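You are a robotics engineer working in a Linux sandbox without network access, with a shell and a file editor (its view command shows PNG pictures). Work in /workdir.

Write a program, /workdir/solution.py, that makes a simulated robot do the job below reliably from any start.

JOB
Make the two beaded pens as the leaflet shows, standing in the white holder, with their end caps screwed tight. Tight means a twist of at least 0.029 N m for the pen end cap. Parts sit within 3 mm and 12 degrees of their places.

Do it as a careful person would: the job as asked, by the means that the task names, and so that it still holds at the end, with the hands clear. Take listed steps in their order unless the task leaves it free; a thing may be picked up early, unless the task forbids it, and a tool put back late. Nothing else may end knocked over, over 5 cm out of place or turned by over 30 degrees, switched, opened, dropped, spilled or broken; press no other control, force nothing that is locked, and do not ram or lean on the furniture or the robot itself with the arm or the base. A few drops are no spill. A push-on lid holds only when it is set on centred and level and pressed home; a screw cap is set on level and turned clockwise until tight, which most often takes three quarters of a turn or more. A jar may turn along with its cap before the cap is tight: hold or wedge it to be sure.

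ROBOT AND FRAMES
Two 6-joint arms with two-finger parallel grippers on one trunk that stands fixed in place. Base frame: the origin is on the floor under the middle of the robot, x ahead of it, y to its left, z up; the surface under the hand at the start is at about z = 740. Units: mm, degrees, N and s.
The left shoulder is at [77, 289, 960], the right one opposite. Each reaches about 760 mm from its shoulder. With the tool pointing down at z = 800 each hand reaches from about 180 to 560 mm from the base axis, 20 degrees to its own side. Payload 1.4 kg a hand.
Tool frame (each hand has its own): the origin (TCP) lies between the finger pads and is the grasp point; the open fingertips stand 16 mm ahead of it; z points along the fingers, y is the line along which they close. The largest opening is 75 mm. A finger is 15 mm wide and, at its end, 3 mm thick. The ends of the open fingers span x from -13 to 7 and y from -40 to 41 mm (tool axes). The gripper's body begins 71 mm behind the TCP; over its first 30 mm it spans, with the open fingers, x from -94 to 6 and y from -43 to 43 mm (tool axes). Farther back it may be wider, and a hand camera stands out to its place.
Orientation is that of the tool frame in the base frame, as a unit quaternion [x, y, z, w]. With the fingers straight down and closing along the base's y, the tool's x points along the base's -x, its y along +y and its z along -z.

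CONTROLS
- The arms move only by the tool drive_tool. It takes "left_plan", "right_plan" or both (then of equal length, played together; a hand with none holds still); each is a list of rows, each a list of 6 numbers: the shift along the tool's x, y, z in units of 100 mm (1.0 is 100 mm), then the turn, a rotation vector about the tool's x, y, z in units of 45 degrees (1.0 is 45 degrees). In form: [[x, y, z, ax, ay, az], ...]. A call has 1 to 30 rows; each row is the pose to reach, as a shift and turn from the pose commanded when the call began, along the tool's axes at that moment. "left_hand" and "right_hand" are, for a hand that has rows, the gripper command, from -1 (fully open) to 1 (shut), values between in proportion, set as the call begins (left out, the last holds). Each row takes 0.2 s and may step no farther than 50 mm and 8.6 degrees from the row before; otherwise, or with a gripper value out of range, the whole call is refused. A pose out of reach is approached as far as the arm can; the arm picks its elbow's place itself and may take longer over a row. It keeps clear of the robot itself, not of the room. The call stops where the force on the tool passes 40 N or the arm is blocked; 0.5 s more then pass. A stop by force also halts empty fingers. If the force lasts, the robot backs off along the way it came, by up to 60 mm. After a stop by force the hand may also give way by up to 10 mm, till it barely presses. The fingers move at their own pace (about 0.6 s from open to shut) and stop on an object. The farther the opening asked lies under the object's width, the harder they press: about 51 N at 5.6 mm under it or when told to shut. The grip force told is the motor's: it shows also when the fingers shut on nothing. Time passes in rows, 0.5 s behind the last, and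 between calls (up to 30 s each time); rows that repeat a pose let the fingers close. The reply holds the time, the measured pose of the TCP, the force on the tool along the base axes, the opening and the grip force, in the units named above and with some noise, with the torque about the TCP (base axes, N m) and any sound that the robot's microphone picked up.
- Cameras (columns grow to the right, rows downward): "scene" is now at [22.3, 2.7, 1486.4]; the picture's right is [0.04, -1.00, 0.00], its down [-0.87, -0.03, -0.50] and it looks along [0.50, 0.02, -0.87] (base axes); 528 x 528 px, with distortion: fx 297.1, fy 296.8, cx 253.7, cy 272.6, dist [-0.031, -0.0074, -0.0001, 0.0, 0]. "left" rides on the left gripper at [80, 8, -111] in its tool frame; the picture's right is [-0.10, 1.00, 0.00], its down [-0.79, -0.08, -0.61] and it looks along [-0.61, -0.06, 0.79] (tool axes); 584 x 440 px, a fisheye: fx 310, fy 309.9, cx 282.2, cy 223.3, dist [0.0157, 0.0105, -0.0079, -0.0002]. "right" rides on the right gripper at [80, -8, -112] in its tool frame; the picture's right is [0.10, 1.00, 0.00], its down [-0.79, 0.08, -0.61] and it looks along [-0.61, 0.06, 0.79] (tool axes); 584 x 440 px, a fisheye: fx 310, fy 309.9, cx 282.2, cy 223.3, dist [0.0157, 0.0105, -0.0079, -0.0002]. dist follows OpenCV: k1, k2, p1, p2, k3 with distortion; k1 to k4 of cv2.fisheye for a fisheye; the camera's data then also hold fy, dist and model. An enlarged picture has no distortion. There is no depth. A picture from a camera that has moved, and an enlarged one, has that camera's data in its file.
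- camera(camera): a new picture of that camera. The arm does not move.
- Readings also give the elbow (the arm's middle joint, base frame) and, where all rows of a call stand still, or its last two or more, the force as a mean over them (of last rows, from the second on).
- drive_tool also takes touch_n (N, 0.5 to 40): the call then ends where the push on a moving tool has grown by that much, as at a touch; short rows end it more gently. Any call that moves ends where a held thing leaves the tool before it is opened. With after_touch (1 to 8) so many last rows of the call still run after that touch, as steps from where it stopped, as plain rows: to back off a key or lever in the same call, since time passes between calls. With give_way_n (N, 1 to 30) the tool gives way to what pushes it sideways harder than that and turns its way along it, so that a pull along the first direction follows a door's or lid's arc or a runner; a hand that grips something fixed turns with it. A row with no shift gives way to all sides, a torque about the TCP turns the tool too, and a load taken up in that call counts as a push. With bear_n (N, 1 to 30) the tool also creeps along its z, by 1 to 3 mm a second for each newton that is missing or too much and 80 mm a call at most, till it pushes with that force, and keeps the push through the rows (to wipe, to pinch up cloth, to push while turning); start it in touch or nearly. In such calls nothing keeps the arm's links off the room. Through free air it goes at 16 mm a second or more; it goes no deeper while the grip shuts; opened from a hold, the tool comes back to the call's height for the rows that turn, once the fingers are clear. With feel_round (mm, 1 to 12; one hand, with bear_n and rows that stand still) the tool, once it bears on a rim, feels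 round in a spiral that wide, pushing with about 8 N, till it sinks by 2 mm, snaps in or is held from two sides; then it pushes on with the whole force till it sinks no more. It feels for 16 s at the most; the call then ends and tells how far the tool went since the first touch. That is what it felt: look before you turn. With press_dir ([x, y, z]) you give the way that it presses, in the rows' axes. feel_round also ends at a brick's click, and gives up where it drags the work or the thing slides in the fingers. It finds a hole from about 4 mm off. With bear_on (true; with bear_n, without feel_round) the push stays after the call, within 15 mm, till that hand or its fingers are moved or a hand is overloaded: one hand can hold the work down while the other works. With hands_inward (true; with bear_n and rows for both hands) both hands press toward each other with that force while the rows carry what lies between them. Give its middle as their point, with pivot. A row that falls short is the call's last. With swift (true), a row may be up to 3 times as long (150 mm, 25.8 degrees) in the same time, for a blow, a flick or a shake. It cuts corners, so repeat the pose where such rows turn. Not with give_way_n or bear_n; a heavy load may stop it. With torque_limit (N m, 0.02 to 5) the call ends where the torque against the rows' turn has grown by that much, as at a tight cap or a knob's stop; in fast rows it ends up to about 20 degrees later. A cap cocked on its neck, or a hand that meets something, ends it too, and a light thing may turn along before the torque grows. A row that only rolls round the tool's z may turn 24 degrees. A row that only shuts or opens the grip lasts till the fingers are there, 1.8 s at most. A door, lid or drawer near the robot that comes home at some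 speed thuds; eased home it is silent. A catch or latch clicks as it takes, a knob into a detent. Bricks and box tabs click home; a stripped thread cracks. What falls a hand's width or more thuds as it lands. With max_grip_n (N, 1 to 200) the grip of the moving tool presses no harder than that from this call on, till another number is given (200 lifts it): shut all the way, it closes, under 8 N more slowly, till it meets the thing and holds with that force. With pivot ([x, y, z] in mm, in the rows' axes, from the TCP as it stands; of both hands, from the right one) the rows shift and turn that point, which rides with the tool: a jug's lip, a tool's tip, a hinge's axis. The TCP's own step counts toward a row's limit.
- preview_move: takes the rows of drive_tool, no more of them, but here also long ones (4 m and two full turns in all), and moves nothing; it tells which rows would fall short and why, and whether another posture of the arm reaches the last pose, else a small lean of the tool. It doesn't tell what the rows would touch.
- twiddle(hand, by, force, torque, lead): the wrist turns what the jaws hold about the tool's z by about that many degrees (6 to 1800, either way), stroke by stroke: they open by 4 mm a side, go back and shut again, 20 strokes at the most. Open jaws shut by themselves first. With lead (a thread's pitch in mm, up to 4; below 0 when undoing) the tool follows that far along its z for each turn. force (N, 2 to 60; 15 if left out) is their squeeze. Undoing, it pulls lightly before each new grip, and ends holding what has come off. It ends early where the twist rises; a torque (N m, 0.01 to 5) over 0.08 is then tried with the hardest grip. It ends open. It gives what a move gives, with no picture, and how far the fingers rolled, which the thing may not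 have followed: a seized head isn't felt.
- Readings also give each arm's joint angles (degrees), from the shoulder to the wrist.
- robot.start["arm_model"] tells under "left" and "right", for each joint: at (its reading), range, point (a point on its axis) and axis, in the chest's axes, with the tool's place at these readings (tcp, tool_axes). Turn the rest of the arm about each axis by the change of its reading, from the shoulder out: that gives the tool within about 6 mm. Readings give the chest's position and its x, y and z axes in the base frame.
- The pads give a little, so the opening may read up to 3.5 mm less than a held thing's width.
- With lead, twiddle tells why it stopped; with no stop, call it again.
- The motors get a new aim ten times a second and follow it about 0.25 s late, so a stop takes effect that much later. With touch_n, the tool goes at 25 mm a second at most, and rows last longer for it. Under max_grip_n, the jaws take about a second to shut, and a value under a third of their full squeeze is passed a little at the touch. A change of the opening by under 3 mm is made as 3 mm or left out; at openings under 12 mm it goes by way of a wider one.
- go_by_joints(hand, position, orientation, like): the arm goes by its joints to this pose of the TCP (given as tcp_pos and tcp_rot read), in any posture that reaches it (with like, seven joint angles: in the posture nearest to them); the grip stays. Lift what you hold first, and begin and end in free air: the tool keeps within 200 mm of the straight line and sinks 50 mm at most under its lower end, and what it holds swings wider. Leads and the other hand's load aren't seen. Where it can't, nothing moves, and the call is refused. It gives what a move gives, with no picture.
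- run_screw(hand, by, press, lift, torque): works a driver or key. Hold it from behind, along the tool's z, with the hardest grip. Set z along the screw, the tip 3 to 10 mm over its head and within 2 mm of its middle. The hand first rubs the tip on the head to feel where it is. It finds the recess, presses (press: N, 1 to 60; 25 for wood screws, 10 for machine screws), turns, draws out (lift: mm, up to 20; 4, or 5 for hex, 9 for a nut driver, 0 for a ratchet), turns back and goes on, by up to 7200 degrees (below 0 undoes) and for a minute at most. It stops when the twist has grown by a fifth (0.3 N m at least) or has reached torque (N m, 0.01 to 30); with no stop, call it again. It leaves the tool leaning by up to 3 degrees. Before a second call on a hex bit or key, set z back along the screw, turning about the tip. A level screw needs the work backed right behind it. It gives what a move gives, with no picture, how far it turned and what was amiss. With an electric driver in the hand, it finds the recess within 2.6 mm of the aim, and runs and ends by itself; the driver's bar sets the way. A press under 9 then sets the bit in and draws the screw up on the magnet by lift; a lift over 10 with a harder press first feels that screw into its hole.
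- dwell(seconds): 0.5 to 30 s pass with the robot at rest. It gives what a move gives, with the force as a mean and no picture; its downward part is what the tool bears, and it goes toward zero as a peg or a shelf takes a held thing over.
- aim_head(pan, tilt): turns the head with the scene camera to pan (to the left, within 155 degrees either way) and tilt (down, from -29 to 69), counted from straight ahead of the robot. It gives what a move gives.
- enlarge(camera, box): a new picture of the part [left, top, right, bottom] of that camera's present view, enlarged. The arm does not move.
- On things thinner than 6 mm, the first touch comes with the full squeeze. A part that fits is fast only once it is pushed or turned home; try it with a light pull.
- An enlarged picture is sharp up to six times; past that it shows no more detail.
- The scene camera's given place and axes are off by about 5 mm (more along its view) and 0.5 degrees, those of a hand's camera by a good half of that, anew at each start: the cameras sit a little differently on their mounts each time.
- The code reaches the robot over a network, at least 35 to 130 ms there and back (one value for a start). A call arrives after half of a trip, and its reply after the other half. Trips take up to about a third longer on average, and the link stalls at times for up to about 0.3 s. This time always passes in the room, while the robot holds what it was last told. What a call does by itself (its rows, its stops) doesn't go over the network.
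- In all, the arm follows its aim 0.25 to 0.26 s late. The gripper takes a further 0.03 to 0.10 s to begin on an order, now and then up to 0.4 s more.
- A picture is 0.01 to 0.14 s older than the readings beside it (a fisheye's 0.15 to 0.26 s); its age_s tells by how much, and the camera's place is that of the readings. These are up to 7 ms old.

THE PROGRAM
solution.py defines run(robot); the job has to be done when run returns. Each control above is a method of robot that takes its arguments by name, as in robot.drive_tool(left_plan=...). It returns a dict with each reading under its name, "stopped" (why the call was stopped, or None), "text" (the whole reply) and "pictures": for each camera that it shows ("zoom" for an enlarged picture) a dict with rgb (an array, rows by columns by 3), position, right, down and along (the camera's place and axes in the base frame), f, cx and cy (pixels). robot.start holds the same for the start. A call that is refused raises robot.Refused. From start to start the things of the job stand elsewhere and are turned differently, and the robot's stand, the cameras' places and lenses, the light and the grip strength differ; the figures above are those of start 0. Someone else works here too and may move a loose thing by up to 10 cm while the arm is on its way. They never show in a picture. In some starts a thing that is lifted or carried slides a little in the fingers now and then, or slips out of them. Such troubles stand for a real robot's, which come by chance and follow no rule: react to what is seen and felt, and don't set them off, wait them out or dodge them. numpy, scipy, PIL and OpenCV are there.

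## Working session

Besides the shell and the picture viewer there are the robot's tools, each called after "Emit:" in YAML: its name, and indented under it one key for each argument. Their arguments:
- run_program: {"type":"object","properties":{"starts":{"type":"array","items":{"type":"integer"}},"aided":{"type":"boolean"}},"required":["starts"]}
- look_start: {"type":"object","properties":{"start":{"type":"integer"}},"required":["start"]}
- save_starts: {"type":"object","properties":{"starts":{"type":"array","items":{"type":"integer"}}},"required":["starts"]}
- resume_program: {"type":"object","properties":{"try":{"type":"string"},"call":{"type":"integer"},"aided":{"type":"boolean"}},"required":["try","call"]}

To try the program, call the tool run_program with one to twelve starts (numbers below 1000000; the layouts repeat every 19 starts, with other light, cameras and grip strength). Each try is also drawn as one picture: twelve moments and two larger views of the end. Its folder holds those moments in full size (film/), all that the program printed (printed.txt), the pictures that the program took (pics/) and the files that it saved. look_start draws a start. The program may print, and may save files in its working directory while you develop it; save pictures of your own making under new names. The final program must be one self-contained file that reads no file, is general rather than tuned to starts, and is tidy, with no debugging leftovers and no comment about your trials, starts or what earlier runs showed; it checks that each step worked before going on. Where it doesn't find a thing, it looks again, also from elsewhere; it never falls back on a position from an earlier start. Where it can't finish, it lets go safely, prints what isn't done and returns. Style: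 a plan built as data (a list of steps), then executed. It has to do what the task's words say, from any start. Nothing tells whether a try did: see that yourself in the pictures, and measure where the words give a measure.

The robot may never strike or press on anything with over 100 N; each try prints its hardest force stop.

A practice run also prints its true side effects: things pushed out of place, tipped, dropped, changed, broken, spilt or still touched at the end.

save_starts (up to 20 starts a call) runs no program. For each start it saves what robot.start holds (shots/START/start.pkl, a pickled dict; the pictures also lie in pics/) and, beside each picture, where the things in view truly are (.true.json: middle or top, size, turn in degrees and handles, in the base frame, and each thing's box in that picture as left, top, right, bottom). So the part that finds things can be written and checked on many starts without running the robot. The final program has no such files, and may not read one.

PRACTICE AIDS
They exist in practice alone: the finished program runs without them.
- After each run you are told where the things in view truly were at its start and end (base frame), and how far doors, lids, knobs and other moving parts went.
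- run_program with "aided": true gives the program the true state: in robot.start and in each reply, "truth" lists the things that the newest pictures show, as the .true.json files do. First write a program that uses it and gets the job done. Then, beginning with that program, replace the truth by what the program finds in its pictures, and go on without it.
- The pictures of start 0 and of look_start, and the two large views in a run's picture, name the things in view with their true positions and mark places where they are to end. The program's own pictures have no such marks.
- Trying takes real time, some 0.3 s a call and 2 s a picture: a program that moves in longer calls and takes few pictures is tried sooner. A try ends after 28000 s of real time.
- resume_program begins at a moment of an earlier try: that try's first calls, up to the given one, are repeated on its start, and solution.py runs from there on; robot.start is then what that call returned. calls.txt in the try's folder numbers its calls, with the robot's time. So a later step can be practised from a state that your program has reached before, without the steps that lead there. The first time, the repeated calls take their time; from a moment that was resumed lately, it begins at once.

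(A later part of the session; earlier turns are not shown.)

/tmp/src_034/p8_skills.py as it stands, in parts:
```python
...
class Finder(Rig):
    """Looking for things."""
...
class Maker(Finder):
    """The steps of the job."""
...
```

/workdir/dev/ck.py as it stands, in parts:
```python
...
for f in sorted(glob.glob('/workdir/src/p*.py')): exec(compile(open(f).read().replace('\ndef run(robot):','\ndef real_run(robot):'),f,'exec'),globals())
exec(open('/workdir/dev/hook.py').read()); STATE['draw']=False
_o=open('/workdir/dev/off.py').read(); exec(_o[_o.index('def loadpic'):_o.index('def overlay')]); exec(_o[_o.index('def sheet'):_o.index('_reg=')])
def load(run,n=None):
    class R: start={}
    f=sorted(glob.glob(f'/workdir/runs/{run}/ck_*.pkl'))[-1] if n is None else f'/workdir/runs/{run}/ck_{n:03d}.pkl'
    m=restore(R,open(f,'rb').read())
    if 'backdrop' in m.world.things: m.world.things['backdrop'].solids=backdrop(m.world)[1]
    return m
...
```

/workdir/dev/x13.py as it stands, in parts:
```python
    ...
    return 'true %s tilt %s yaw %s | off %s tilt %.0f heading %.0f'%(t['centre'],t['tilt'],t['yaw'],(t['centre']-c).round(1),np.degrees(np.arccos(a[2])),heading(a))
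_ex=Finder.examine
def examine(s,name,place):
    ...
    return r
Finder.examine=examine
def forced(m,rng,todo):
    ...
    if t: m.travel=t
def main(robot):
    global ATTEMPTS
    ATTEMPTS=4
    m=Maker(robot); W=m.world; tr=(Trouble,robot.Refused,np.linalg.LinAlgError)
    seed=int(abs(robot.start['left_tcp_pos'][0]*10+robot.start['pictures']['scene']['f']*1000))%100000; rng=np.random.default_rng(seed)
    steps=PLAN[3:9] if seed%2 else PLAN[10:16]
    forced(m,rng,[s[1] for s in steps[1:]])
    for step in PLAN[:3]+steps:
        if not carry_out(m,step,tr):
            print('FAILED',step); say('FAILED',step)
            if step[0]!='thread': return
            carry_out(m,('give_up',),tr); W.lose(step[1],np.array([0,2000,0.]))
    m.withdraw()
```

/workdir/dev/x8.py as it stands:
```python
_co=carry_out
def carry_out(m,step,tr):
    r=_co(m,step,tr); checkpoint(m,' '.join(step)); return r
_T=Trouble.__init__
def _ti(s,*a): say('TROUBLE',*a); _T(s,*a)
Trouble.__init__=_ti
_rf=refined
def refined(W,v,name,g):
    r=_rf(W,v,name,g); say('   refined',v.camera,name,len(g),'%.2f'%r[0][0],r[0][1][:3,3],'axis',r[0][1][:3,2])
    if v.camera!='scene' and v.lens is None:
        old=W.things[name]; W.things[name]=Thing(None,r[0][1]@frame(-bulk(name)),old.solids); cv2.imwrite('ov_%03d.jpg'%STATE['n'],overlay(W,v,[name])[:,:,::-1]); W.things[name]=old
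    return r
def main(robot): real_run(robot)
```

```bash
cd /workdir; python3 - <<'EOF'
s=open('dev/x8.py').read(); i=s.index('def main(robot)')
open('dev/hook.py','a').write(s[:i]); open('dev/x8.py','w').write(s[i:])
s=open('dev/x13.py').read().replace('_ex=Finder.examine','_ex=Maker.examine').replace('Finder.examine=examine','Maker.examine=examine'); open('dev/x13.py','w').write(s)
EOF
cat > dev/falls.py <<'EOF'
"falls.py RUN: where forced drops ended"
import pickle,glob,re,sys,numpy as np
def falls(num):
  out=[]
  for run in sorted(glob.glob('/workdir/runs/%03d_*'%num)):
    R=pickle.load(open(run+'/rec.pkl','rb')); L=open(run+'/log.txt').read()
    D=[(int(m[1]),m[2]) for m in re.finditer(r'(\d+) +[\d.]+ DROP (\w+ \w+)',L)]
    for k,(n,name) in enumerate(D):
        end=D[k+1][0] if k+1<len(D) else len(R); kind='cap' if 'cap' in name else name.split()[1]
        before=[t for r in R[:n] for t in r[2].get('truth') or [] if kind in t['name'].split()]; hist=[]
        for i in range(n+2,end):
            for t in R[i][2].get('truth') or []:
                if kind in t['name'].split() and t['centre'][2]<800 and all(np.linalg.norm(np.array(t['centre'])-b['centre'])>4 for b in before):
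                    e=(np.array(t['centre']),t['tilt'],t['yaw'])
                    if not hist or np.linalg.norm(hist[-1][1]-e[0])>4 or abs(hist[-1][2]-e[1])>15: hist.append((i,*e))
        out.append(dict(run=run.split('/')[-1],n=n,end=end,name=name,hist=hist,failed=("FAILED ('thread', '%s'"%name) in L))
  return out
if __name__=='__main__':
    for d in falls(int(sys.argv[1])): print(d['run'][9:],d['n'],d['name'],'FAIL' if d['failed'] else 'ok',d['end']-d['n'],' '.join('%d:(%d %d %d t%d y%d)'%(i,*c,t,y) for i,c,t,y in d['hist'][:4]))
EOF
python3 dev/falls.py 34
```

```text
0 70 white round ok 63 72:(495 251 763 t0 y-73) 105:(493 251 785 t1 y-75)
0 133 beige faceted FAIL 257 135:(369 -243 763 t0 y-77) 257:(366 -243 784 t0 y-81) 258:(305 -93 779 t1 y-8) 259:(305 -92 747 t1 y-7)
0 390 yellow flower FAIL 179 392:(369 156 744 t90 y70)
0 569 pink round ok 84 571:(453 5 787 t0 y-60)
0 653 left cap ok 79 655:(464 161 747 t0 y-85) 697:(463 162 768 t1 y-106)
125 66 purple round FAIL 121 68:(434 -156 763 t0 y-95)
125 187 blue star FAIL 124 189:(335 -70 744 t90 y-80)
125 311 orange faceted FAIL 254 313:(442 154 747 t90 y-66)
125 565 green round ok 64 567:(427 291 763 t0 y-108) 599:(425 290 784 t0 y-111) 622:(443 -153 763 t77 y-75)
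125 629 right cap ok 89 631:(417 -172 762 t90 y-4) 676:(417 -174 781 t91 y-7)
18 68 purple round ok 68 70:(525 -128 763 t0 y-77) 105:(523 -126 784 t1 y-73)
18 136 blue star ok 78 138:(431 -3 744 t90 y51) 180:(434 -4 764 t90 y49)
18 214 orange faceted FAIL 368 216:(552 201 747 t0 y-81) 316:(548 202 764 t0 y-82) 563:(554 201 780 t7 y-83) 564:(556 203 749 t7 y-82)
18 582 green round ok 85 584:(482 103 747 t90 y178) 631:(483 99 768 t90 y179)
18 667 right cap FAIL 258 669:(509 -143 762 t90 y-168)
2 60 white round ok 102 62:(512 199 747 t0 y-85) 96:(443 164 747 t0 y-79) 131:(442 165 768 t2 y-80)
2 162 beige faceted ok 66 164:(458 11 787 t0 y-94)
2 228 yellow flower ok 71 230:(494 223 768 t0 y-64) 270:(493 224 788 t2 y-65)
2 299 pink round ok 92 301:(488 -48 747 t0 y-109) 334:(486 -50 766 t1 y-110)
2 391 left cap ok 230 393:(490 161 746 t90 y52) 488:(489 161 764 t90 y52) 489:(325 5 773 t90 y35) 490:(324 5 746 t90 y36)
3 60 purple round ok 64 62:(468 -98 747 t0 y-61) 95:(467 -99 767 t1 y-61)
3 124 blue star ok 69 126:(352 -134 768 t0 y-87) 163:(351 -134 789 t0 y-87)
3 193 orange faceted ok 66 195:(456 205 763 t0 y-81) 230:(456 205 785 t3 y-85)
3 259 green round ok 139 261:(427 183 747 t0 y-97) 365:(424 185 769 t1 y-97)
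3 398 right cap ok 70 400:(417 -173 763 t0 y-81) 439:(416 -173 786 t0 y-80)
4 69 white round FAIL 88 71:(611 132 747 t90 y-102)
4 157 beige faceted ok 70 159:(533 -99 787 t0 y-43)
4 227 yellow flower FAIL 177 229:(464 125 763 t106 y-135)
4 404 pink round ok 80 406:(563 -139 747 t0 y-75) 438:(560 -140 767 t1 y-75)
4 484 left cap FAIL 79 486:(460 177 762 t90 y-120)
44 64 purple round ok 80 66:(486 -61 747 t0 y-124) 111:(485 -62 768 t0 y-124)
44 144 blue star FAIL 208 146:(382 -59 767 t129 y40)
5 67 white round FAIL 138 69:(521 255 763 t0 y-101)
5 205 beige faceted ok 68 207:(473 -102 747 t0 y-79) 240:(472 -102 767 t1 y-80)
5 273 yellow flower ok 77 275:(475 227 752 t0 y-80) 310:(473 227 771 t1 y-82)
5 350 pink round ok 66 352:(508 -104 747 t0 y-94) 389:(506 -107 766 t1 y-94)
5 416 left cap ok 80 418:(351 187 746 t90 y-89) 466:(349 187 767 t90 y-89)
51 110 white round FAIL 163 112:(531 187 763 t0 y-113)
51 273 beige faceted ok 126 275:(479 -1 747 t180 y-137) 338:(477 0 765 t179 y-136)
51 399 yellow flower ok 74 401:(490 132 752 t0 y-76) 440:(492 132 774 t0 y-75)
51 473 pink round ok 82 475:(549 -94 747 t0 y-83) 512:(548 -96 767 t1 y-84)
51 555 left cap ok 67 557:(485 200 763 t0 y-121) 592:(481 203 784 t1 y-131)
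7 77 purple round ok 75 79:(520 -220 763 t0 y4) 116:(518 -219 783 t0 y6)
7 152 blue star ok 70 154:(438 -84 744 t90 y-163) 190:(435 -85 764 t90 y-164)
7 222 orange faceted FAIL 318 224:(585 139 747 t0 y-88) 243:(512 137 747 t0 y-88) 244:(506 137 747 t0 y-88) 245:(492 137 747 t0 y-88)
7 540 green round ok 88 542:(510 324 763 t0 y-72) 579:(508 324 783 t1 y-75)
7 628 right cap ok 71 630:(531 -149 763 t0 y-108) 665:(530 -148 784 t4 y-107)
8 70 white round ok 85 72:(507 -13 747 t0 y-132) 115:(504 -15 764 t1 y-132)
8 155 beige faceted ok 71 157:(462 -261 763 t0 y-87) 194:(461 -261 785 t1 y-87)
8 226 yellow flower ok 65 228:(422 174 768 t0 y-96) 263:(419 174 789 t3 y-95)
8 291 pink round FAIL 291 293:(475 -171 763 t64 y-156) 326:(474 -171 781 t64 y-156) 329:(356 113 775 t64 y21) 330:(355 112 747 t64 y21)
8 582 left cap ok 120 584:(451 151 747 t0 y-111) 635:(454 153 766 t1 y-121) 636:(423 -101 772 t1 y180) 637:(423 -101 747 t1 y180)
9 62 purple round ok 75 64:(533 16 747 t0 y-71) 105:(532 17 765 t1 y-71)
9 137 blue star ok 73 139:(520 8 752 t0 y-130) 181:(516 8 771 t0 y-130)
9 210 orange faceted FAIL 92 212:(613 182 747 t0 y107)
9 302 green round ok 67 304:(458 200 763 t0 y-96) 340:(455 200 784 t2 y-96)
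9 369 right cap ok 70 371:(507 -188 763 t0 y-98) 415:(506 -191 782 t2 y-110)
```

```bash
cd /workdir; awk '$1>=144 && $1<=226' runs/034_start44/log.txt | grep -v "plain\|== park\|== find \|held " | cut -c1-175 | head -120
```

```text
144  201.4 play right 3  at [393.3 -47.9 852.4] err [-2.02 -0.5  -1.87] 0.3 F [-0.7, -1.1, 0.4] w 7.0 45.4  
144  201.4 DROP blue star 3 10 [395.29 -45.51 830.92]
145  202.6 play right 3 {'max_grip_n': 200, 'right_hand': 0.6} at [477.3 -26.8 904.9] err [-1.68  1.19  2.55] 0.2 F [-1.0, -0.6, 1.2] w 15.4 0.0  
146  204.2 play right 3 {'max_grip_n': 15, 'right_hand': 1.0} at [477.8 -26.5 905.1] err [-1.18  1.39  2.75] 0.3 F [-0.2, 0.3, 0.5] w 0.6 0.0  
146  204.2 CHECKPOINT dropped
146  204.2 == recover blue star teal pen
146  204.2 == disengage
147  205.0 play left 1  at [ 358.6  339.2 1066.8] err [ 0.  -0.4 -0.1] 0.1 F [-0.4, 1.1, 0.0] w 30.1 0.1  
148  205.8 play right 1  at [477.5 -27.3 905.8] err [-0.3 -0.7  0.7] 0.2 F [2.4, 2.0, 0.4] w 0.6 0.0  
149  207.8 play right 7  at [476.8 -26.4 939.5] err [-1.1  0.2 -5.6] 0.5 F [-0.7, -0.1, -0.1] w 0.6 0.0  
149  207.8 == find_furniture
150  211.2 play right 14  at [ 359.  -340.4 1067.6] err [ 1.9   1.38 -2.38] 0.3 F [0.1, -0.1, 0.5] w 0.6 0.1  
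154  212.3    fit scene left board OK 0.83 [-0.31  0.   -0.27 -0.12 -0.04  0.01]
155  212.3    fit scene right board OK 0.88 [-1.24  1.28 -0.27 -0.17 -0.07 -0.31]
156  212.3    fit scene rest OK 0.80 [-0.01  0.13 -0.43  0.24  0.2   0.03]
157  212.3    fit scene holder OK 0.70 [ 0.49  1.46  0.31  0.05 -0.06 -0.26]
157  212.3 == thread blue star teal pen
157  212.3 == bring blue star teal pen
158  218.5 play right 16  at [538.  -14.8 938.5] err [-0.41 -0.79  2.74] 0.3 F [-4.3, -2.1, -1.1] w 0.6 0.1  
159  223.9 play left 23  at [523.6  72.4 951.2] err [0.95 2.39 1.6 ] 0.8 F [-1.6, 0.4, 0.0] w 30.1 0.0  
161  223.9    fit left teal pen OK 0.86 [ 0.25 -1.31 -1.6   0.27 -0.05 -0.02]
161  223.9    fit left blue star FAIL 0.37 [ 5.12 -1.78  1.71 -0.07 -0.66 -0.33]
161  223.9    fit right teal pen OK 0.70 [-2.06  2.69 -0.55  0.43 -0.01  0.05]
161  223.9    fit right blue star FAIL 0.26 [-0.01  1.18  0.17 -0.06  0.12 -0.12]
161  223.9    fit left right OK 0.87 [-0.39  0.09  1.3   0.11  0.22  0.15]
163  223.9    fit left teal pen OK 0.89 [ 0.1  -0.08  0.   -0.02 -0.02  0.1 ]
163  223.9    fit left blue star OK 0.51 [ 1.54 -0.14  5.37  0.02  4.78 -0.05]
163  223.9    fit right teal pen OK 0.71 [-0.34  0.38 -0.31  0.13  0.17  0.  ]
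163  223.9    fit right blue star FAIL 0.00 [-0.   -0.15 -0.   -0.    0.    0.  ]
163  223.9 WATCHED [ 0.71 -2.53 24.11] lean 4.3 lift 0.3
163  223.9 == enter right blue star teal pen
164  228.0 play right 9  at [538.9 -12.4 925.3] err [0.24 0.09 2.79] 0.3 F [-1.2, -0.1, -1.4] w 0.6 0.0  
165  229.4 play right 4  at [538.5 -12.3 918.2] err [-0.16  0.19  1.87] 0.2 F [-0.4, 0.0, -0.1] w 0.6 0.0  
167  229.4    fit left teal pen OK 0.95 [-0.02  0.06  0.17 -0.06  0.01 -0.05]
167  229.4    fit left blue star FAIL 0.04 [-0.71  0.37 -0.31 -0.01 -0.11  0.01]
167  229.4    fit right teal pen OK 1.00 [ 0.17  0.64  0.88 -0.03  0.01  0.02]
167  229.4    fit right blue star FAIL 0.08 [ 0.02  0.14 -0.05 -0.    0.01 -0.  ]
167  229.4    fit left right OK 0.55 [-0.13 -0.29  0.53 -0.12  0.01 -0.04]
169  229.4    fit left teal pen OK 0.89 [-0.12 -0.03  0.02 -0.16 -0.12 -0.04]
169  229.4    fit left blue star FAIL 0.10 [-5.18  0.2   1.34  0.02 -5.91  0.  ]
169  229.4    fit right teal pen OK 0.88 [ 0.3   0.17  0.25 -0.03 -0.   -0.  ]
169  229.4    fit right blue star FAIL 0.14 [-0.74  0.39  0.42 -0.   -0.39  0.01]
169  229.4    fit left right OK 0.62 [-0.15  0.06 -0.08  0.04 -0.01 -0.  ]
171  229.4    fit left teal pen OK 0.90 [-0.03 -0.12  0.33  0.1   0.2   0.01]
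171  229.4    fit left blue star FAIL 0.16 [-4.    0.05 -4.58 -0.03  3.76  0.  ]
171  229.4    fit right teal pen OK 0.63 [ 0.34 -0.37 -0.23 -0.28 -0.54 -0.01]
171  229.4    fit right blue star FAIL 0.00 [-6.8  -3.54 16.25  0.09 -1.23  0.33]
171  229.4    fit left right OK 0.70 [-0.2   0.34 -0.13  0.19  0.    0.09]
171  229.4 == recover blue star teal pen
171  229.4 == disengage
172  232.9 play left 1  at [524.1  73.8 953.4] err [0.45 1.22 1.11] 0.2 F [-2.8, 0.9, -0.6] w 30.1 0.1  
173  233.6 play right 1  at [538.1 -11.6 917.4] err [-0.4  0.3  0.2] 0.1 F [-1.7, -0.8, -0.4] w 0.6 0.1  
174  235.6 play right 7  at [537.6 -12.4 956.4] err [-0.9 -0.5 -1.1] 0.1 F [-2.5, -0.4, -0.4] w 0.6 0.1  
174  235.6 == find_furniture
175  240.8 play left 23  at [ 358.7  341.7 1066.4] err [ 1.8  -0.32 -2.75] 0.7 F [0.6, -0.2, -1.0] w 30.1 0.1  
176  244.5 play right 15  at [ 358.6 -341.6 1069.3] err [ 1.74  0.   -1.19] 0.5 F [0.1, 0.4, -0.4] w 0.6 0.0  
180  245.6    fit scene left board OK 0.84 [-0.16  0.01 -0.22 -0.11 -0.04  0.  ]
181  245.6    fit scene right board OK 0.90 [-0.05  0.03 -0.19 -0.16 -0.06 -0.01]
182  245.6    fit scene rest OK 0.80 [-0.31  0.12 -0.28  0.2   0.15 -0.01]
183  245.6    fit scene holder OK 0.70 [ 0.42  0.68  0.31  0.05 -0.07 -0.09]
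183  245.6 == thread blue star teal pen
183  245.6 == bring blue star teal pen
184  252.0 play right 16  at [539.7 -12.8 932.7] err [-0.2  -0.6   1.92] 0.5 F [-0.6, -0.6, -1.0] w 0.6 0.1  
186  258.5 play left 25  at [538.3  84.2 936.6] err [1.35 2.65 2.17] 0.6 F [-1.5, 0.6, -1.2] w 30.1 0.0  
188  258.5    fit left teal pen OK 0.91 [-1.01 -0.67 -0.76  0.06  0.01  0.04]
188  258.5    fit left blue star FAIL 0.27 [-10.05   1.18  -1.68   0.06   3.68   0.18]
188  258.5    fit right teal pen OK 0.69 [-1.04  2.33 -0.38  0.62  0.27  0.06]
188  258.5    fit right blue star FAIL 0.00 [-11.93   3.84   7.6   -0.58 -26.     0.04]
188  258.5    fit left right OK 0.97 [ 0.12 -0.15  0.68  0.34 -0.26  0.66]
190  258.5    fit left teal pen OK 0.93 [ 0.02 -0.16 -0.01 -0.11 -0.04  0.05]
190  258.5    fit left blue star FAIL 0.27 [-11.77   0.15  -5.31   0.02   2.96  -0.  ]
190  258.5    fit right teal pen OK 0.70 [-0.14  0.27 -0.31  0.15  0.17  0.02]
190  258.5    fit right blue star FAIL 0.00 [-26.23   3.53   4.33  -0.44   4.01   0.17]
190  258.5    fit left right OK 0.95 [-0.08  0.23  0.19  0.29 -0.15  0.39]
192  258.5    fit left teal pen OK 0.90 [ 0.1  -0.24 -0.07 -0.08  0.    0.03]
192  258.5    fit left blue star FAIL 0.23 [-11.05   0.06  -1.37  -0.01   3.71   0.01]
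192  258.5    fit right teal pen OK 0.79 [ 0.05  0.14 -0.19  0.05  0.05  0.01]
192  258.5    fit right blue star FAIL 0.00 [-23.18   3.02  19.9   -0.81 -29.98   1.11]
192  258.5    fit left right OK 0.97 [-0.15  0.23  0.03  0.25 -0.12  0.33]
192  258.5 == recover blue star teal pen
192  258.5 == disengage
193  262.0 play left 1  at [539.5  86.  937.4] err [1.02 0.98 0.63] 0.3 F [-2.8, 0.0, 0.0] w 30.1 0.0  
194  262.9 play right 1  at [539.4 -13.4 930.8] err [-0.8 -0.2 -1.8] 0.4 F [-3.6, -3.0, -1.6] w 0.6 0.1  
195  264.8 play right 7  at [538.2 -15.8 955. ] err [ -2.   -2.7 -17.7] 1.0 F [0.0, 0.8, -0.1] w 0.6 0.1  right hand out of reach, approached as far as the arm can: row 6 (row
195  264.8 == find_furniture
197  271.1 play left 25  at [ 358.3  341.  1067.7] err [ 1.27 -1.01 -1.94] 0.5 F [0.1, -0.7, -0.2] w 30.1 0.0  
198  274.7 play right 15  at [ 358.5 -340.5 1070. ] err [1.39 0.95 0.03] 0.8 F [0.6, -0.3, 0.2] w 0.6 0.2  
202  275.8    fit scene left board OK 0.84 [-0.12 -0.   -0.18 -0.11 -0.04  0.  ]
203  275.8    fit scene right board OK 0.88 [-0.04  0.03 -0.17 -0.16 -0.06 -0.01]
204  275.8    fit scene rest OK 0.81 [-0.12  0.1  -0.25  0.19  0.15  0.01]
205  275.8    fit scene holder OK 0.70 [ 0.77 -0.45  0.3   0.05 -0.07 -0.12]
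205  275.8 == thread blue star teal pen
205  275.8 == bring blue star teal pen
206  282.0 play right 16  at [541.3 -13.1 938.8] err [1.74 0.49 8.28] 1.3 F [-1.0, -0.6, 0.8] w 0.6 0.1  
207  287.4 play left 22  at [503.4  82.7 918.2] err [0.26 2.42 0.73] 0.6 F [-1.2, 1.2, 0.9] w 30.1 0.1  
209  287.4    fit left teal pen OK 0.87 [ 0.21 -0.49 -1.01 -0.47 -0.09 -0.07]
209  287.4    fit left blue star OK 0.42 [-2.33  0.07  1.31 -0.07 12.46  0.01]
209  287.4    fit right teal pen OK 0.80 [-1.85  2.03 -0.65  0.52 -0.05  0.04]
209  287.4    fit right blue star FAIL 0.27 [ 0.11  0.28  0.2  -0.02 -0.24  0.02]
209  287.4 WATCHED [ 3.37 -0.64 25.84] lean 13.7 lift 0.2
209  287.4 == enter right blue star teal pen
210  289.9 play right 12  at [538.5 -13.7 927. ] err [-2.4  -3.07  6.49] 9.5 F [0.2, 0.2, 0.1] w 0.6 0.0  right hand out of reach, approached as far as the arm can: row 5 (row
211  291.1 play right 3  at [538.8 -12.2 920.5] err [-2.1  -2.52  5.5 ] 9.4 F [1.4, 0.1, 0.7] w 0.6 0.0  
213  291.1    fit left teal pen OK 0.93 [-0.44 -0.25  0.57 -0.11  0.01 -0.02]
213  291.1    fit left blue star FAIL 0.23 [ 0.47 -0.02 -1.62  0.08 -1.61 -0.15]
213  291.1    fit right teal pen OK 1.00 [ 0.66  0.45  0.61 -0.05 -0.09  0.  ]
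213  291.1    fit right blue star FAIL 0.29 [ 0.15  0.3  -0.02 -0.04 -0.44  0.03]
213  291.1    fit left right OK 0.74 [ 0.96  0.05  1.72 -0.04  0.37 -0.03]
215  291.1    fit left teal pen OK 1.00 [ 0.26  0.32 -1.08  0.36  0.52  0.03]
215  291.1    fit left blue star FAIL 0.12 [-0.2   0.03  1.54 -0.01 -1.76  0.  ]
215  291.1    fit right teal pen OK 0.99 [-0.31  0.27 -0.29 -0.52 -1.43 -0.01]
215  291.1    fit right blue star FAIL 0.28 [ 0.46  0.01 -0.13  0.03 -3.24  0.01]
215  291.1    fit left right OK 0.77 [ 0.15  0.09  0.05  0.02  0.2  -0.05]
217  291.1    fit left teal pen OK 0.94 [ 0.1   0.15 -0.56  0.2   0.23  0.03]
217  291.1    fit left blue star FAIL 0.14 [-0.84  0.02  0.41  0.   -1.9  -0.01]
217  291.1    fit right teal pen OK 0.78 [ 0.07  0.93 -0.1  -0.18 -0.73 -0.01]
217  291.1    fit right blue star FAIL 0.27 [-0.47  0.03  0.    0.01 -1.04 -0.01]
217  291.1    fit left right OK 0.65 [ 0.12  0.1  -0.02  0.01 -0.05 -0.25]
217  291.1 FAILED ('thread', 'blue star', 'teal pen')
217  291.1 == give_up
```

```bash
cd /workdir; wc -l src/*.py; grep -n "EMPTY" src/*.py
```

```text
  138 src/p1_geometry.py
  114 src/p2_models.py
  199 src/p3_vision.py
  258 src/p4_belief.py
  217 src/p5_motion.py
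  265 src/p6_postures.py
  146 src/p7_search.py
  530 src/p8_skills.py
   50 src/p9_plan.py
 1917 total
src/p5_motion.py:6:EMPTY = 0.4  # an opening under which the fingers hold nothing
src/p5_motion.py:128:            if self.world.opening[hand] < EMPTY:
src/p8_skills.py:166:        if not max(EMPTY, width - 3) < self.grip(hand, 0, force) < width + 1.5:
src/p8_skills.py:176:        if world.opening[hand] > EMPTY:
src/p8_skills.py:509:            if world.opening[world.things[name].parent] < EMPTY:
```

```bash
cd /workdir; cat src/p5_motion.py
```

```text
# ---------------------------------------------------------------- moving the arms

JOINT_RANGE = np.array([(-148, 173), (-88, 118), (30, 175), (-88, 88), (2, 178), (-118, 118)])
EMPTY = 0.4  # an opening under which the fingers hold nothing
LEAD = ((-9, -9, -12), (9, 9, 25))  # how far a fine command may lie from the tool, which bounds its push
TRUNK = block((-200, 170), (-420, 420), (600, 885))
HAND_BALLS = np.array(  # x, y, z, radius in the tool's axes: body, motor, wrist, camera and strut
    [(x, y, -86, 17) for x in (-79, -55, -31, -7) for y in (-30, 0, 30)]
    + [(-44, 0, -122, 36), (-44, 0, -166, 44), (87, 0, -120, 15), (64, 0, -122, 9), (42, 0, -124, 9),
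       (18, 0, -126, 9)] + [(x, y, -71, 0) for x in (-94, 8) for y in range(-43, 44, 17)])
FINGER_POINTS = np.array([(x, y, z) for z in np.r_[16:-15:-5, -22:-72:-7]
                          for x0, x1, thick in [[np.interp(-z, -np.array(FINGER)[:, 0], np.array(FINGER)[:, k])
                                                 for k in (1, 2, 3)]]
                          for x in np.linspace(x0, x1, 4) for y in (0, thick)])


class Trouble(Exception):
    """A step did not work out."""


def joint_margin(world, hand, poses):
    """How far the joints stay from their ends at these tool poses."""
    angles = [joint_angles(hand, pose) for pose in poses]
    if any(some is None for some in angles):
        return -90
    readings = angles - world.state[world.slots[hand + " joints"]]
    return min((readings - JOINT_RANGE[:, 0]).min(), (JOINT_RANGE[:, 1] - readings).min())


def parked(hand):
    yaw = 8 if hand == "left" else -8
    return frame((*SHOULDERS[hand] + turn(z=yaw)[:2, 0] * 300, 1070), stance(yaw, 40))


def shifted(pose, by):
    return frame(pose[:3, 3] + by, pose[:3, :3])


def through(stops, step, turn_step, eased=False):
    """Poses on the straight ways from stop to stop; eased ways start and end slowly."""
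    poses = []
    for start, end in zip(stops, stops[1:]):
        rotation, way = untwist(inverse(start) @ end)[3:], end[:3, 3] - start[:3, 3]
        count = int(max(np.linalg.norm(way) / step, np.linalg.norm(rotation) / turn_step) * (1 + 0.6 * eased)) + 1
        shares = np.arange(1, count + 1) / count
        poses += [frame(start[:3, 3] + way * k, start[:3, :3] @ turn(*rotation * k))
                  for k in (np.sin(shares * np.pi / 2) ** 2 if eased else shares)]
    return poses


def arm_balls(world, hand, pose, opening):
    """Balls (x, y, z, radius) that stand for the hand, the forearm and the wrist with its motor's housing."""
    pad = FINGER_POINTS + [0, opening / 2, 0]
    balls = np.r_[HAND_BALLS, np.pad(np.r_[pad, pad * [1, -1, 1]], ((0, 0), (0, 1)))]
    balls[:, :3] = carry(pose, balls[:, :3])
    angles = joint_angles(hand, pose)
    if angles is None:
        return balls
    (elbow, _), (wrist, _), (hub, axis) = world.joint_axes(hand, angles)[2:5]
    housing = hub + 25 * axis * np.sign(axis @ (hub - wrist))
    return np.r_[balls, np.c_[np.linspace(elbow, wrist, 6), np.full(6, 46)], [[*housing, 40]]]


class Room:
    """What one arm has to keep clear of, as things stand now."""

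    def __init__(self, world, hand, ignore=(), other=None):
        """other: the other hand's pose and opening, if they are to be different; if ignored, it is parked."""
        self.world, self.hand, mate = world, hand, OTHER[hand]
        pose, opening = other or ((parked(mate), 75) if mate in ignore else (world.pose(mate), world.opening[mate]))
        self.other = arm_balls(world, mate, pose, opening)
        self.other = self.other[self.other[:, 3] > 0]
        self.mate = [solid.placed(pose) for solid in fingers(round(opening))]
        self.load, self.bodies = np.zeros((0, 3)), [TRUNK]
        for name, thing in world.things.items():
            if name in ignore or not thing.solids:
                continue
            if hand in world.lineage(name):
                place = inverse(world.pose(hand)) @ world.pose(name)
                for points in (carry(place, solid.points) for solid in thing.solids):
                    self.load = np.r_[self.load, points[::1 + len(points) // 12], np.linspace(points[0], points[-1], 7)]
            else:
                self.bodies += [solid.placed(place) for place in [world.pose(name)] for solid in thing.solids]

    def clearance(self, poses, opening, enough=30.0):
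        """The least gap at these tool poses. Bulky parts count as nearer than they are."""
        balls = np.vstack([np.r_[arm_balls(self.world, self.hand, pose, opening),
                                 np.pad(carry(pose, self.load), ((0, 0), (0, 1)))] for pose in poses])
        centres, radii = balls[:, :3], balls[:, 3] + 5 * (balls[:, 3] > 0)
        gap = min(enough, (centres[:, 2] - radii).min() - TABLE,
                  (cdist(centres, self.other[:, :3]) - radii[:, None] - 1.2 * self.other[:, 3]).min())
        for solid in self.bodies + self.mate:
            near = np.linalg.norm(centres - solid.middle, axis=1) - radii < solid.radius + gap
            if near.any():
                gap = min(gap, (solid.distance(centres[near]) - radii[near]).min())
        return gap


class Rig:
    """The robot's controls, in terms of true poses."""

    def __init__(self, robot):
        self.robot, self.world, self.reply = robot, World(robot.start), robot.start
        self.lenses = {camera: View(camera, picture) for camera, picture in robot.start["pictures"].items()}
        self.aim = dict(self.world.read_pose)  # the poses last commanded, as the arms would read them

    def play(self, hand, poses, **options):
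        """Drive through poses, given as the arm reads them. Tells if it got through without a stop."""
        world = self.world
        for first in range(0, len(poses), 24):
            back, batch = inverse(self.aim[hand]), poses[first:first + 24]
            rows = [untwist(back @ pose) / np.repeat([100, 45], 3) for pose in batch]
            self.reply = self.robot.drive_tool(**{hand + "_plan": np.array(rows).tolist()}, **options)
            world.take_readings(self.reply)
            lag = np.linalg.norm(batch[-1][:3, 3] - world.read_pose[hand][:3, 3])
            if self.reply["stopped"] or "out of reach" in self.reply["text"] and lag > 10:
                self.aim[hand] = world.read_pose[hand]
                return False
            self.aim[hand] = batch[-1]
        return True

    def drive(self, hand, poses, **options):
        """Play poses that have to be reached, with what the hand holds."""
        through_it = self.play(hand, poses, **options)
        for name in self.world.borne(hand):
            if self.world.opening[hand] < EMPTY:
                raise Trouble("the %s slipped out" % name)
        if not through_it:
            raise Trouble("the %s arm was stopped" % hand)
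        if np.linalg.norm(self.aim[hand][:3, 3] - self.world.read_pose[hand][:3, 3]) > 18:
            raise Trouble("the %s arm is held up" % hand)

    def move(self, hand, *targets, step=45, turn_step=7):
        """Go straight from target to target and come to rest."""
        stops = [self.aim[hand]] + [self.world.reading_for(hand, target) for target in targets]
        self.drive(hand, through(stops, step, turn_step, eased=True) + stops[-1:])

    def nudge(self, hand, by, step=3):
        """Shift the command slowly."""
        end = shifted(self.aim[hand], by)
        self.drive(hand, through([self.aim[hand], end], step, 7) + [end])

    def creep(self, hand, point, goal, axes, within, step=12, tries=5):
        """Bring a point that rides with the hand to the goal, within bounds along the axes. Tells if it got there.

        The joints stick and every move scatters, so only what is clearly off is corrected.
        """
        local = carry(inverse(self.world.pose(hand)), point)
        for count in range(tries + 1):
            miss = (goal - self.world.point(hand, local)) @ axes
            if count == tries or (np.abs(miss) < within).all():
                return (np.abs(miss) < within).all()
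            lead = self.aim[hand][:3, 3] - self.world.read_pose[hand][:3, 3]
            by = axes @ np.clip(miss * (2 * np.abs(miss) > within), -step, step)
            self.nudge(hand, np.clip(lead + by, *LEAD) - lead)

    def grip(self, hand, opening, force=200):
        """Set the fingers; tells the opening at which they came to rest."""
        self.play(hand, [self.aim[hand]] * (3 if opening == 0 else 1), max_grip_n=force,
                  **{hand + "_hand": 1 - 2 * opening / 75})
        return self.world.opening[hand]

    def travel(self, hand, target, ignore=()):
        """Go to the target by the shortest of some ways that keeps clear of everything."""
        start, room, opening = self.world.pose(hand), Room(self.world, hand, ignore), self.world.opening[hand]
        wanted = min(20, 0.8 * room.clearance([start, target], opening))
        margin = min(2, joint_margin(self.world, hand, [start, target]) - 0.5)

        def aloft(pose, height, back):
            inward = unit(np.r_[SHOULDERS[hand] - pose[:2, 3], 0])
            return shifted(pose, max(0, height - pose[2, 3]) * UP + back * inward)

        def length(stops):
            return sum(np.linalg.norm(b[:3, 3] - a[:3, 3]) + 10 for a, b in zip(stops, stops[1:]))

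        ways = [[start, target]] + [[start, aloft(start, height, leave), *detour, aloft(target, height, come), target]
                                    for detour in ([], [parked(hand)]) for height in (810, 850, 890, 930, 970, 1020)
                                    for leave in (0, 60, 130) for come in (0, 60, 130)]
        best = (-np.inf, None)
        for stops in sorted(ways, key=length):
            poses = through(stops, 14, 5)
            if joint_margin(self.world, hand, poses) > margin:
                gap = room.clearance(poses, opening)
                midway = [pose for pose in poses if min(np.linalg.norm(pose[:3, 3] - end[:3, 3])
                                                        for end in (start, target)) > 50]
                spare = min(gap - wanted, room.clearance(midway, opening) - 18 if midway else 0)
                if spare > best[0] and gap > min(2, wanted - 6):
                    best = (spare, stops)
                if spare >= 0:
                    break
        if best[1] is None:
            raise Trouble("no free way for the %s arm" % hand)
        self.move(hand, *best[1][1:])
        lag = untwist(inverse(self.aim[hand]) @ self.world.read_pose[hand])
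        self.aim[hand] = self.aim[hand] @ twist(lag * (0.3 if np.linalg.norm(lag) < 8 else 1))  # allow for sag

    def picture(self, camera, points=None, margin=10.0):
        """A new picture; with points, one enlarged to show them with a margin in mm."""
        world = self.world
        if points is None:
            view = View(camera, self.robot.camera(camera=camera)["pictures"][camera])
        else:
            whole = self.lenses[camera]
            local = carry(inverse(world.pose(camera + " camera")), points)
            px = whole.pixels(local)
            half = np.ptp(px, axis=0).max() / 2 + margin * whole.focal[0] / np.linalg.norm(local, axis=1).min()
            half = np.clip(half, 45, 200)
            middle = np.clip((px.min(0) + px.max(0)) / 2, half, whole.size - half)
            box = [int(edge) for edge in np.r_[middle - half, middle + half]]
            view = View(camera, self.robot.enlarge(camera=camera, box=box)["pictures"]["zoom"])
        if camera in SHOULDERS:
            world.take_pose(camera, view.read_pose @ inverse(world.things[camera + " camera"].seat))
        else:
            world.things["scene camera"].seat = view.read_pose
        return view
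```

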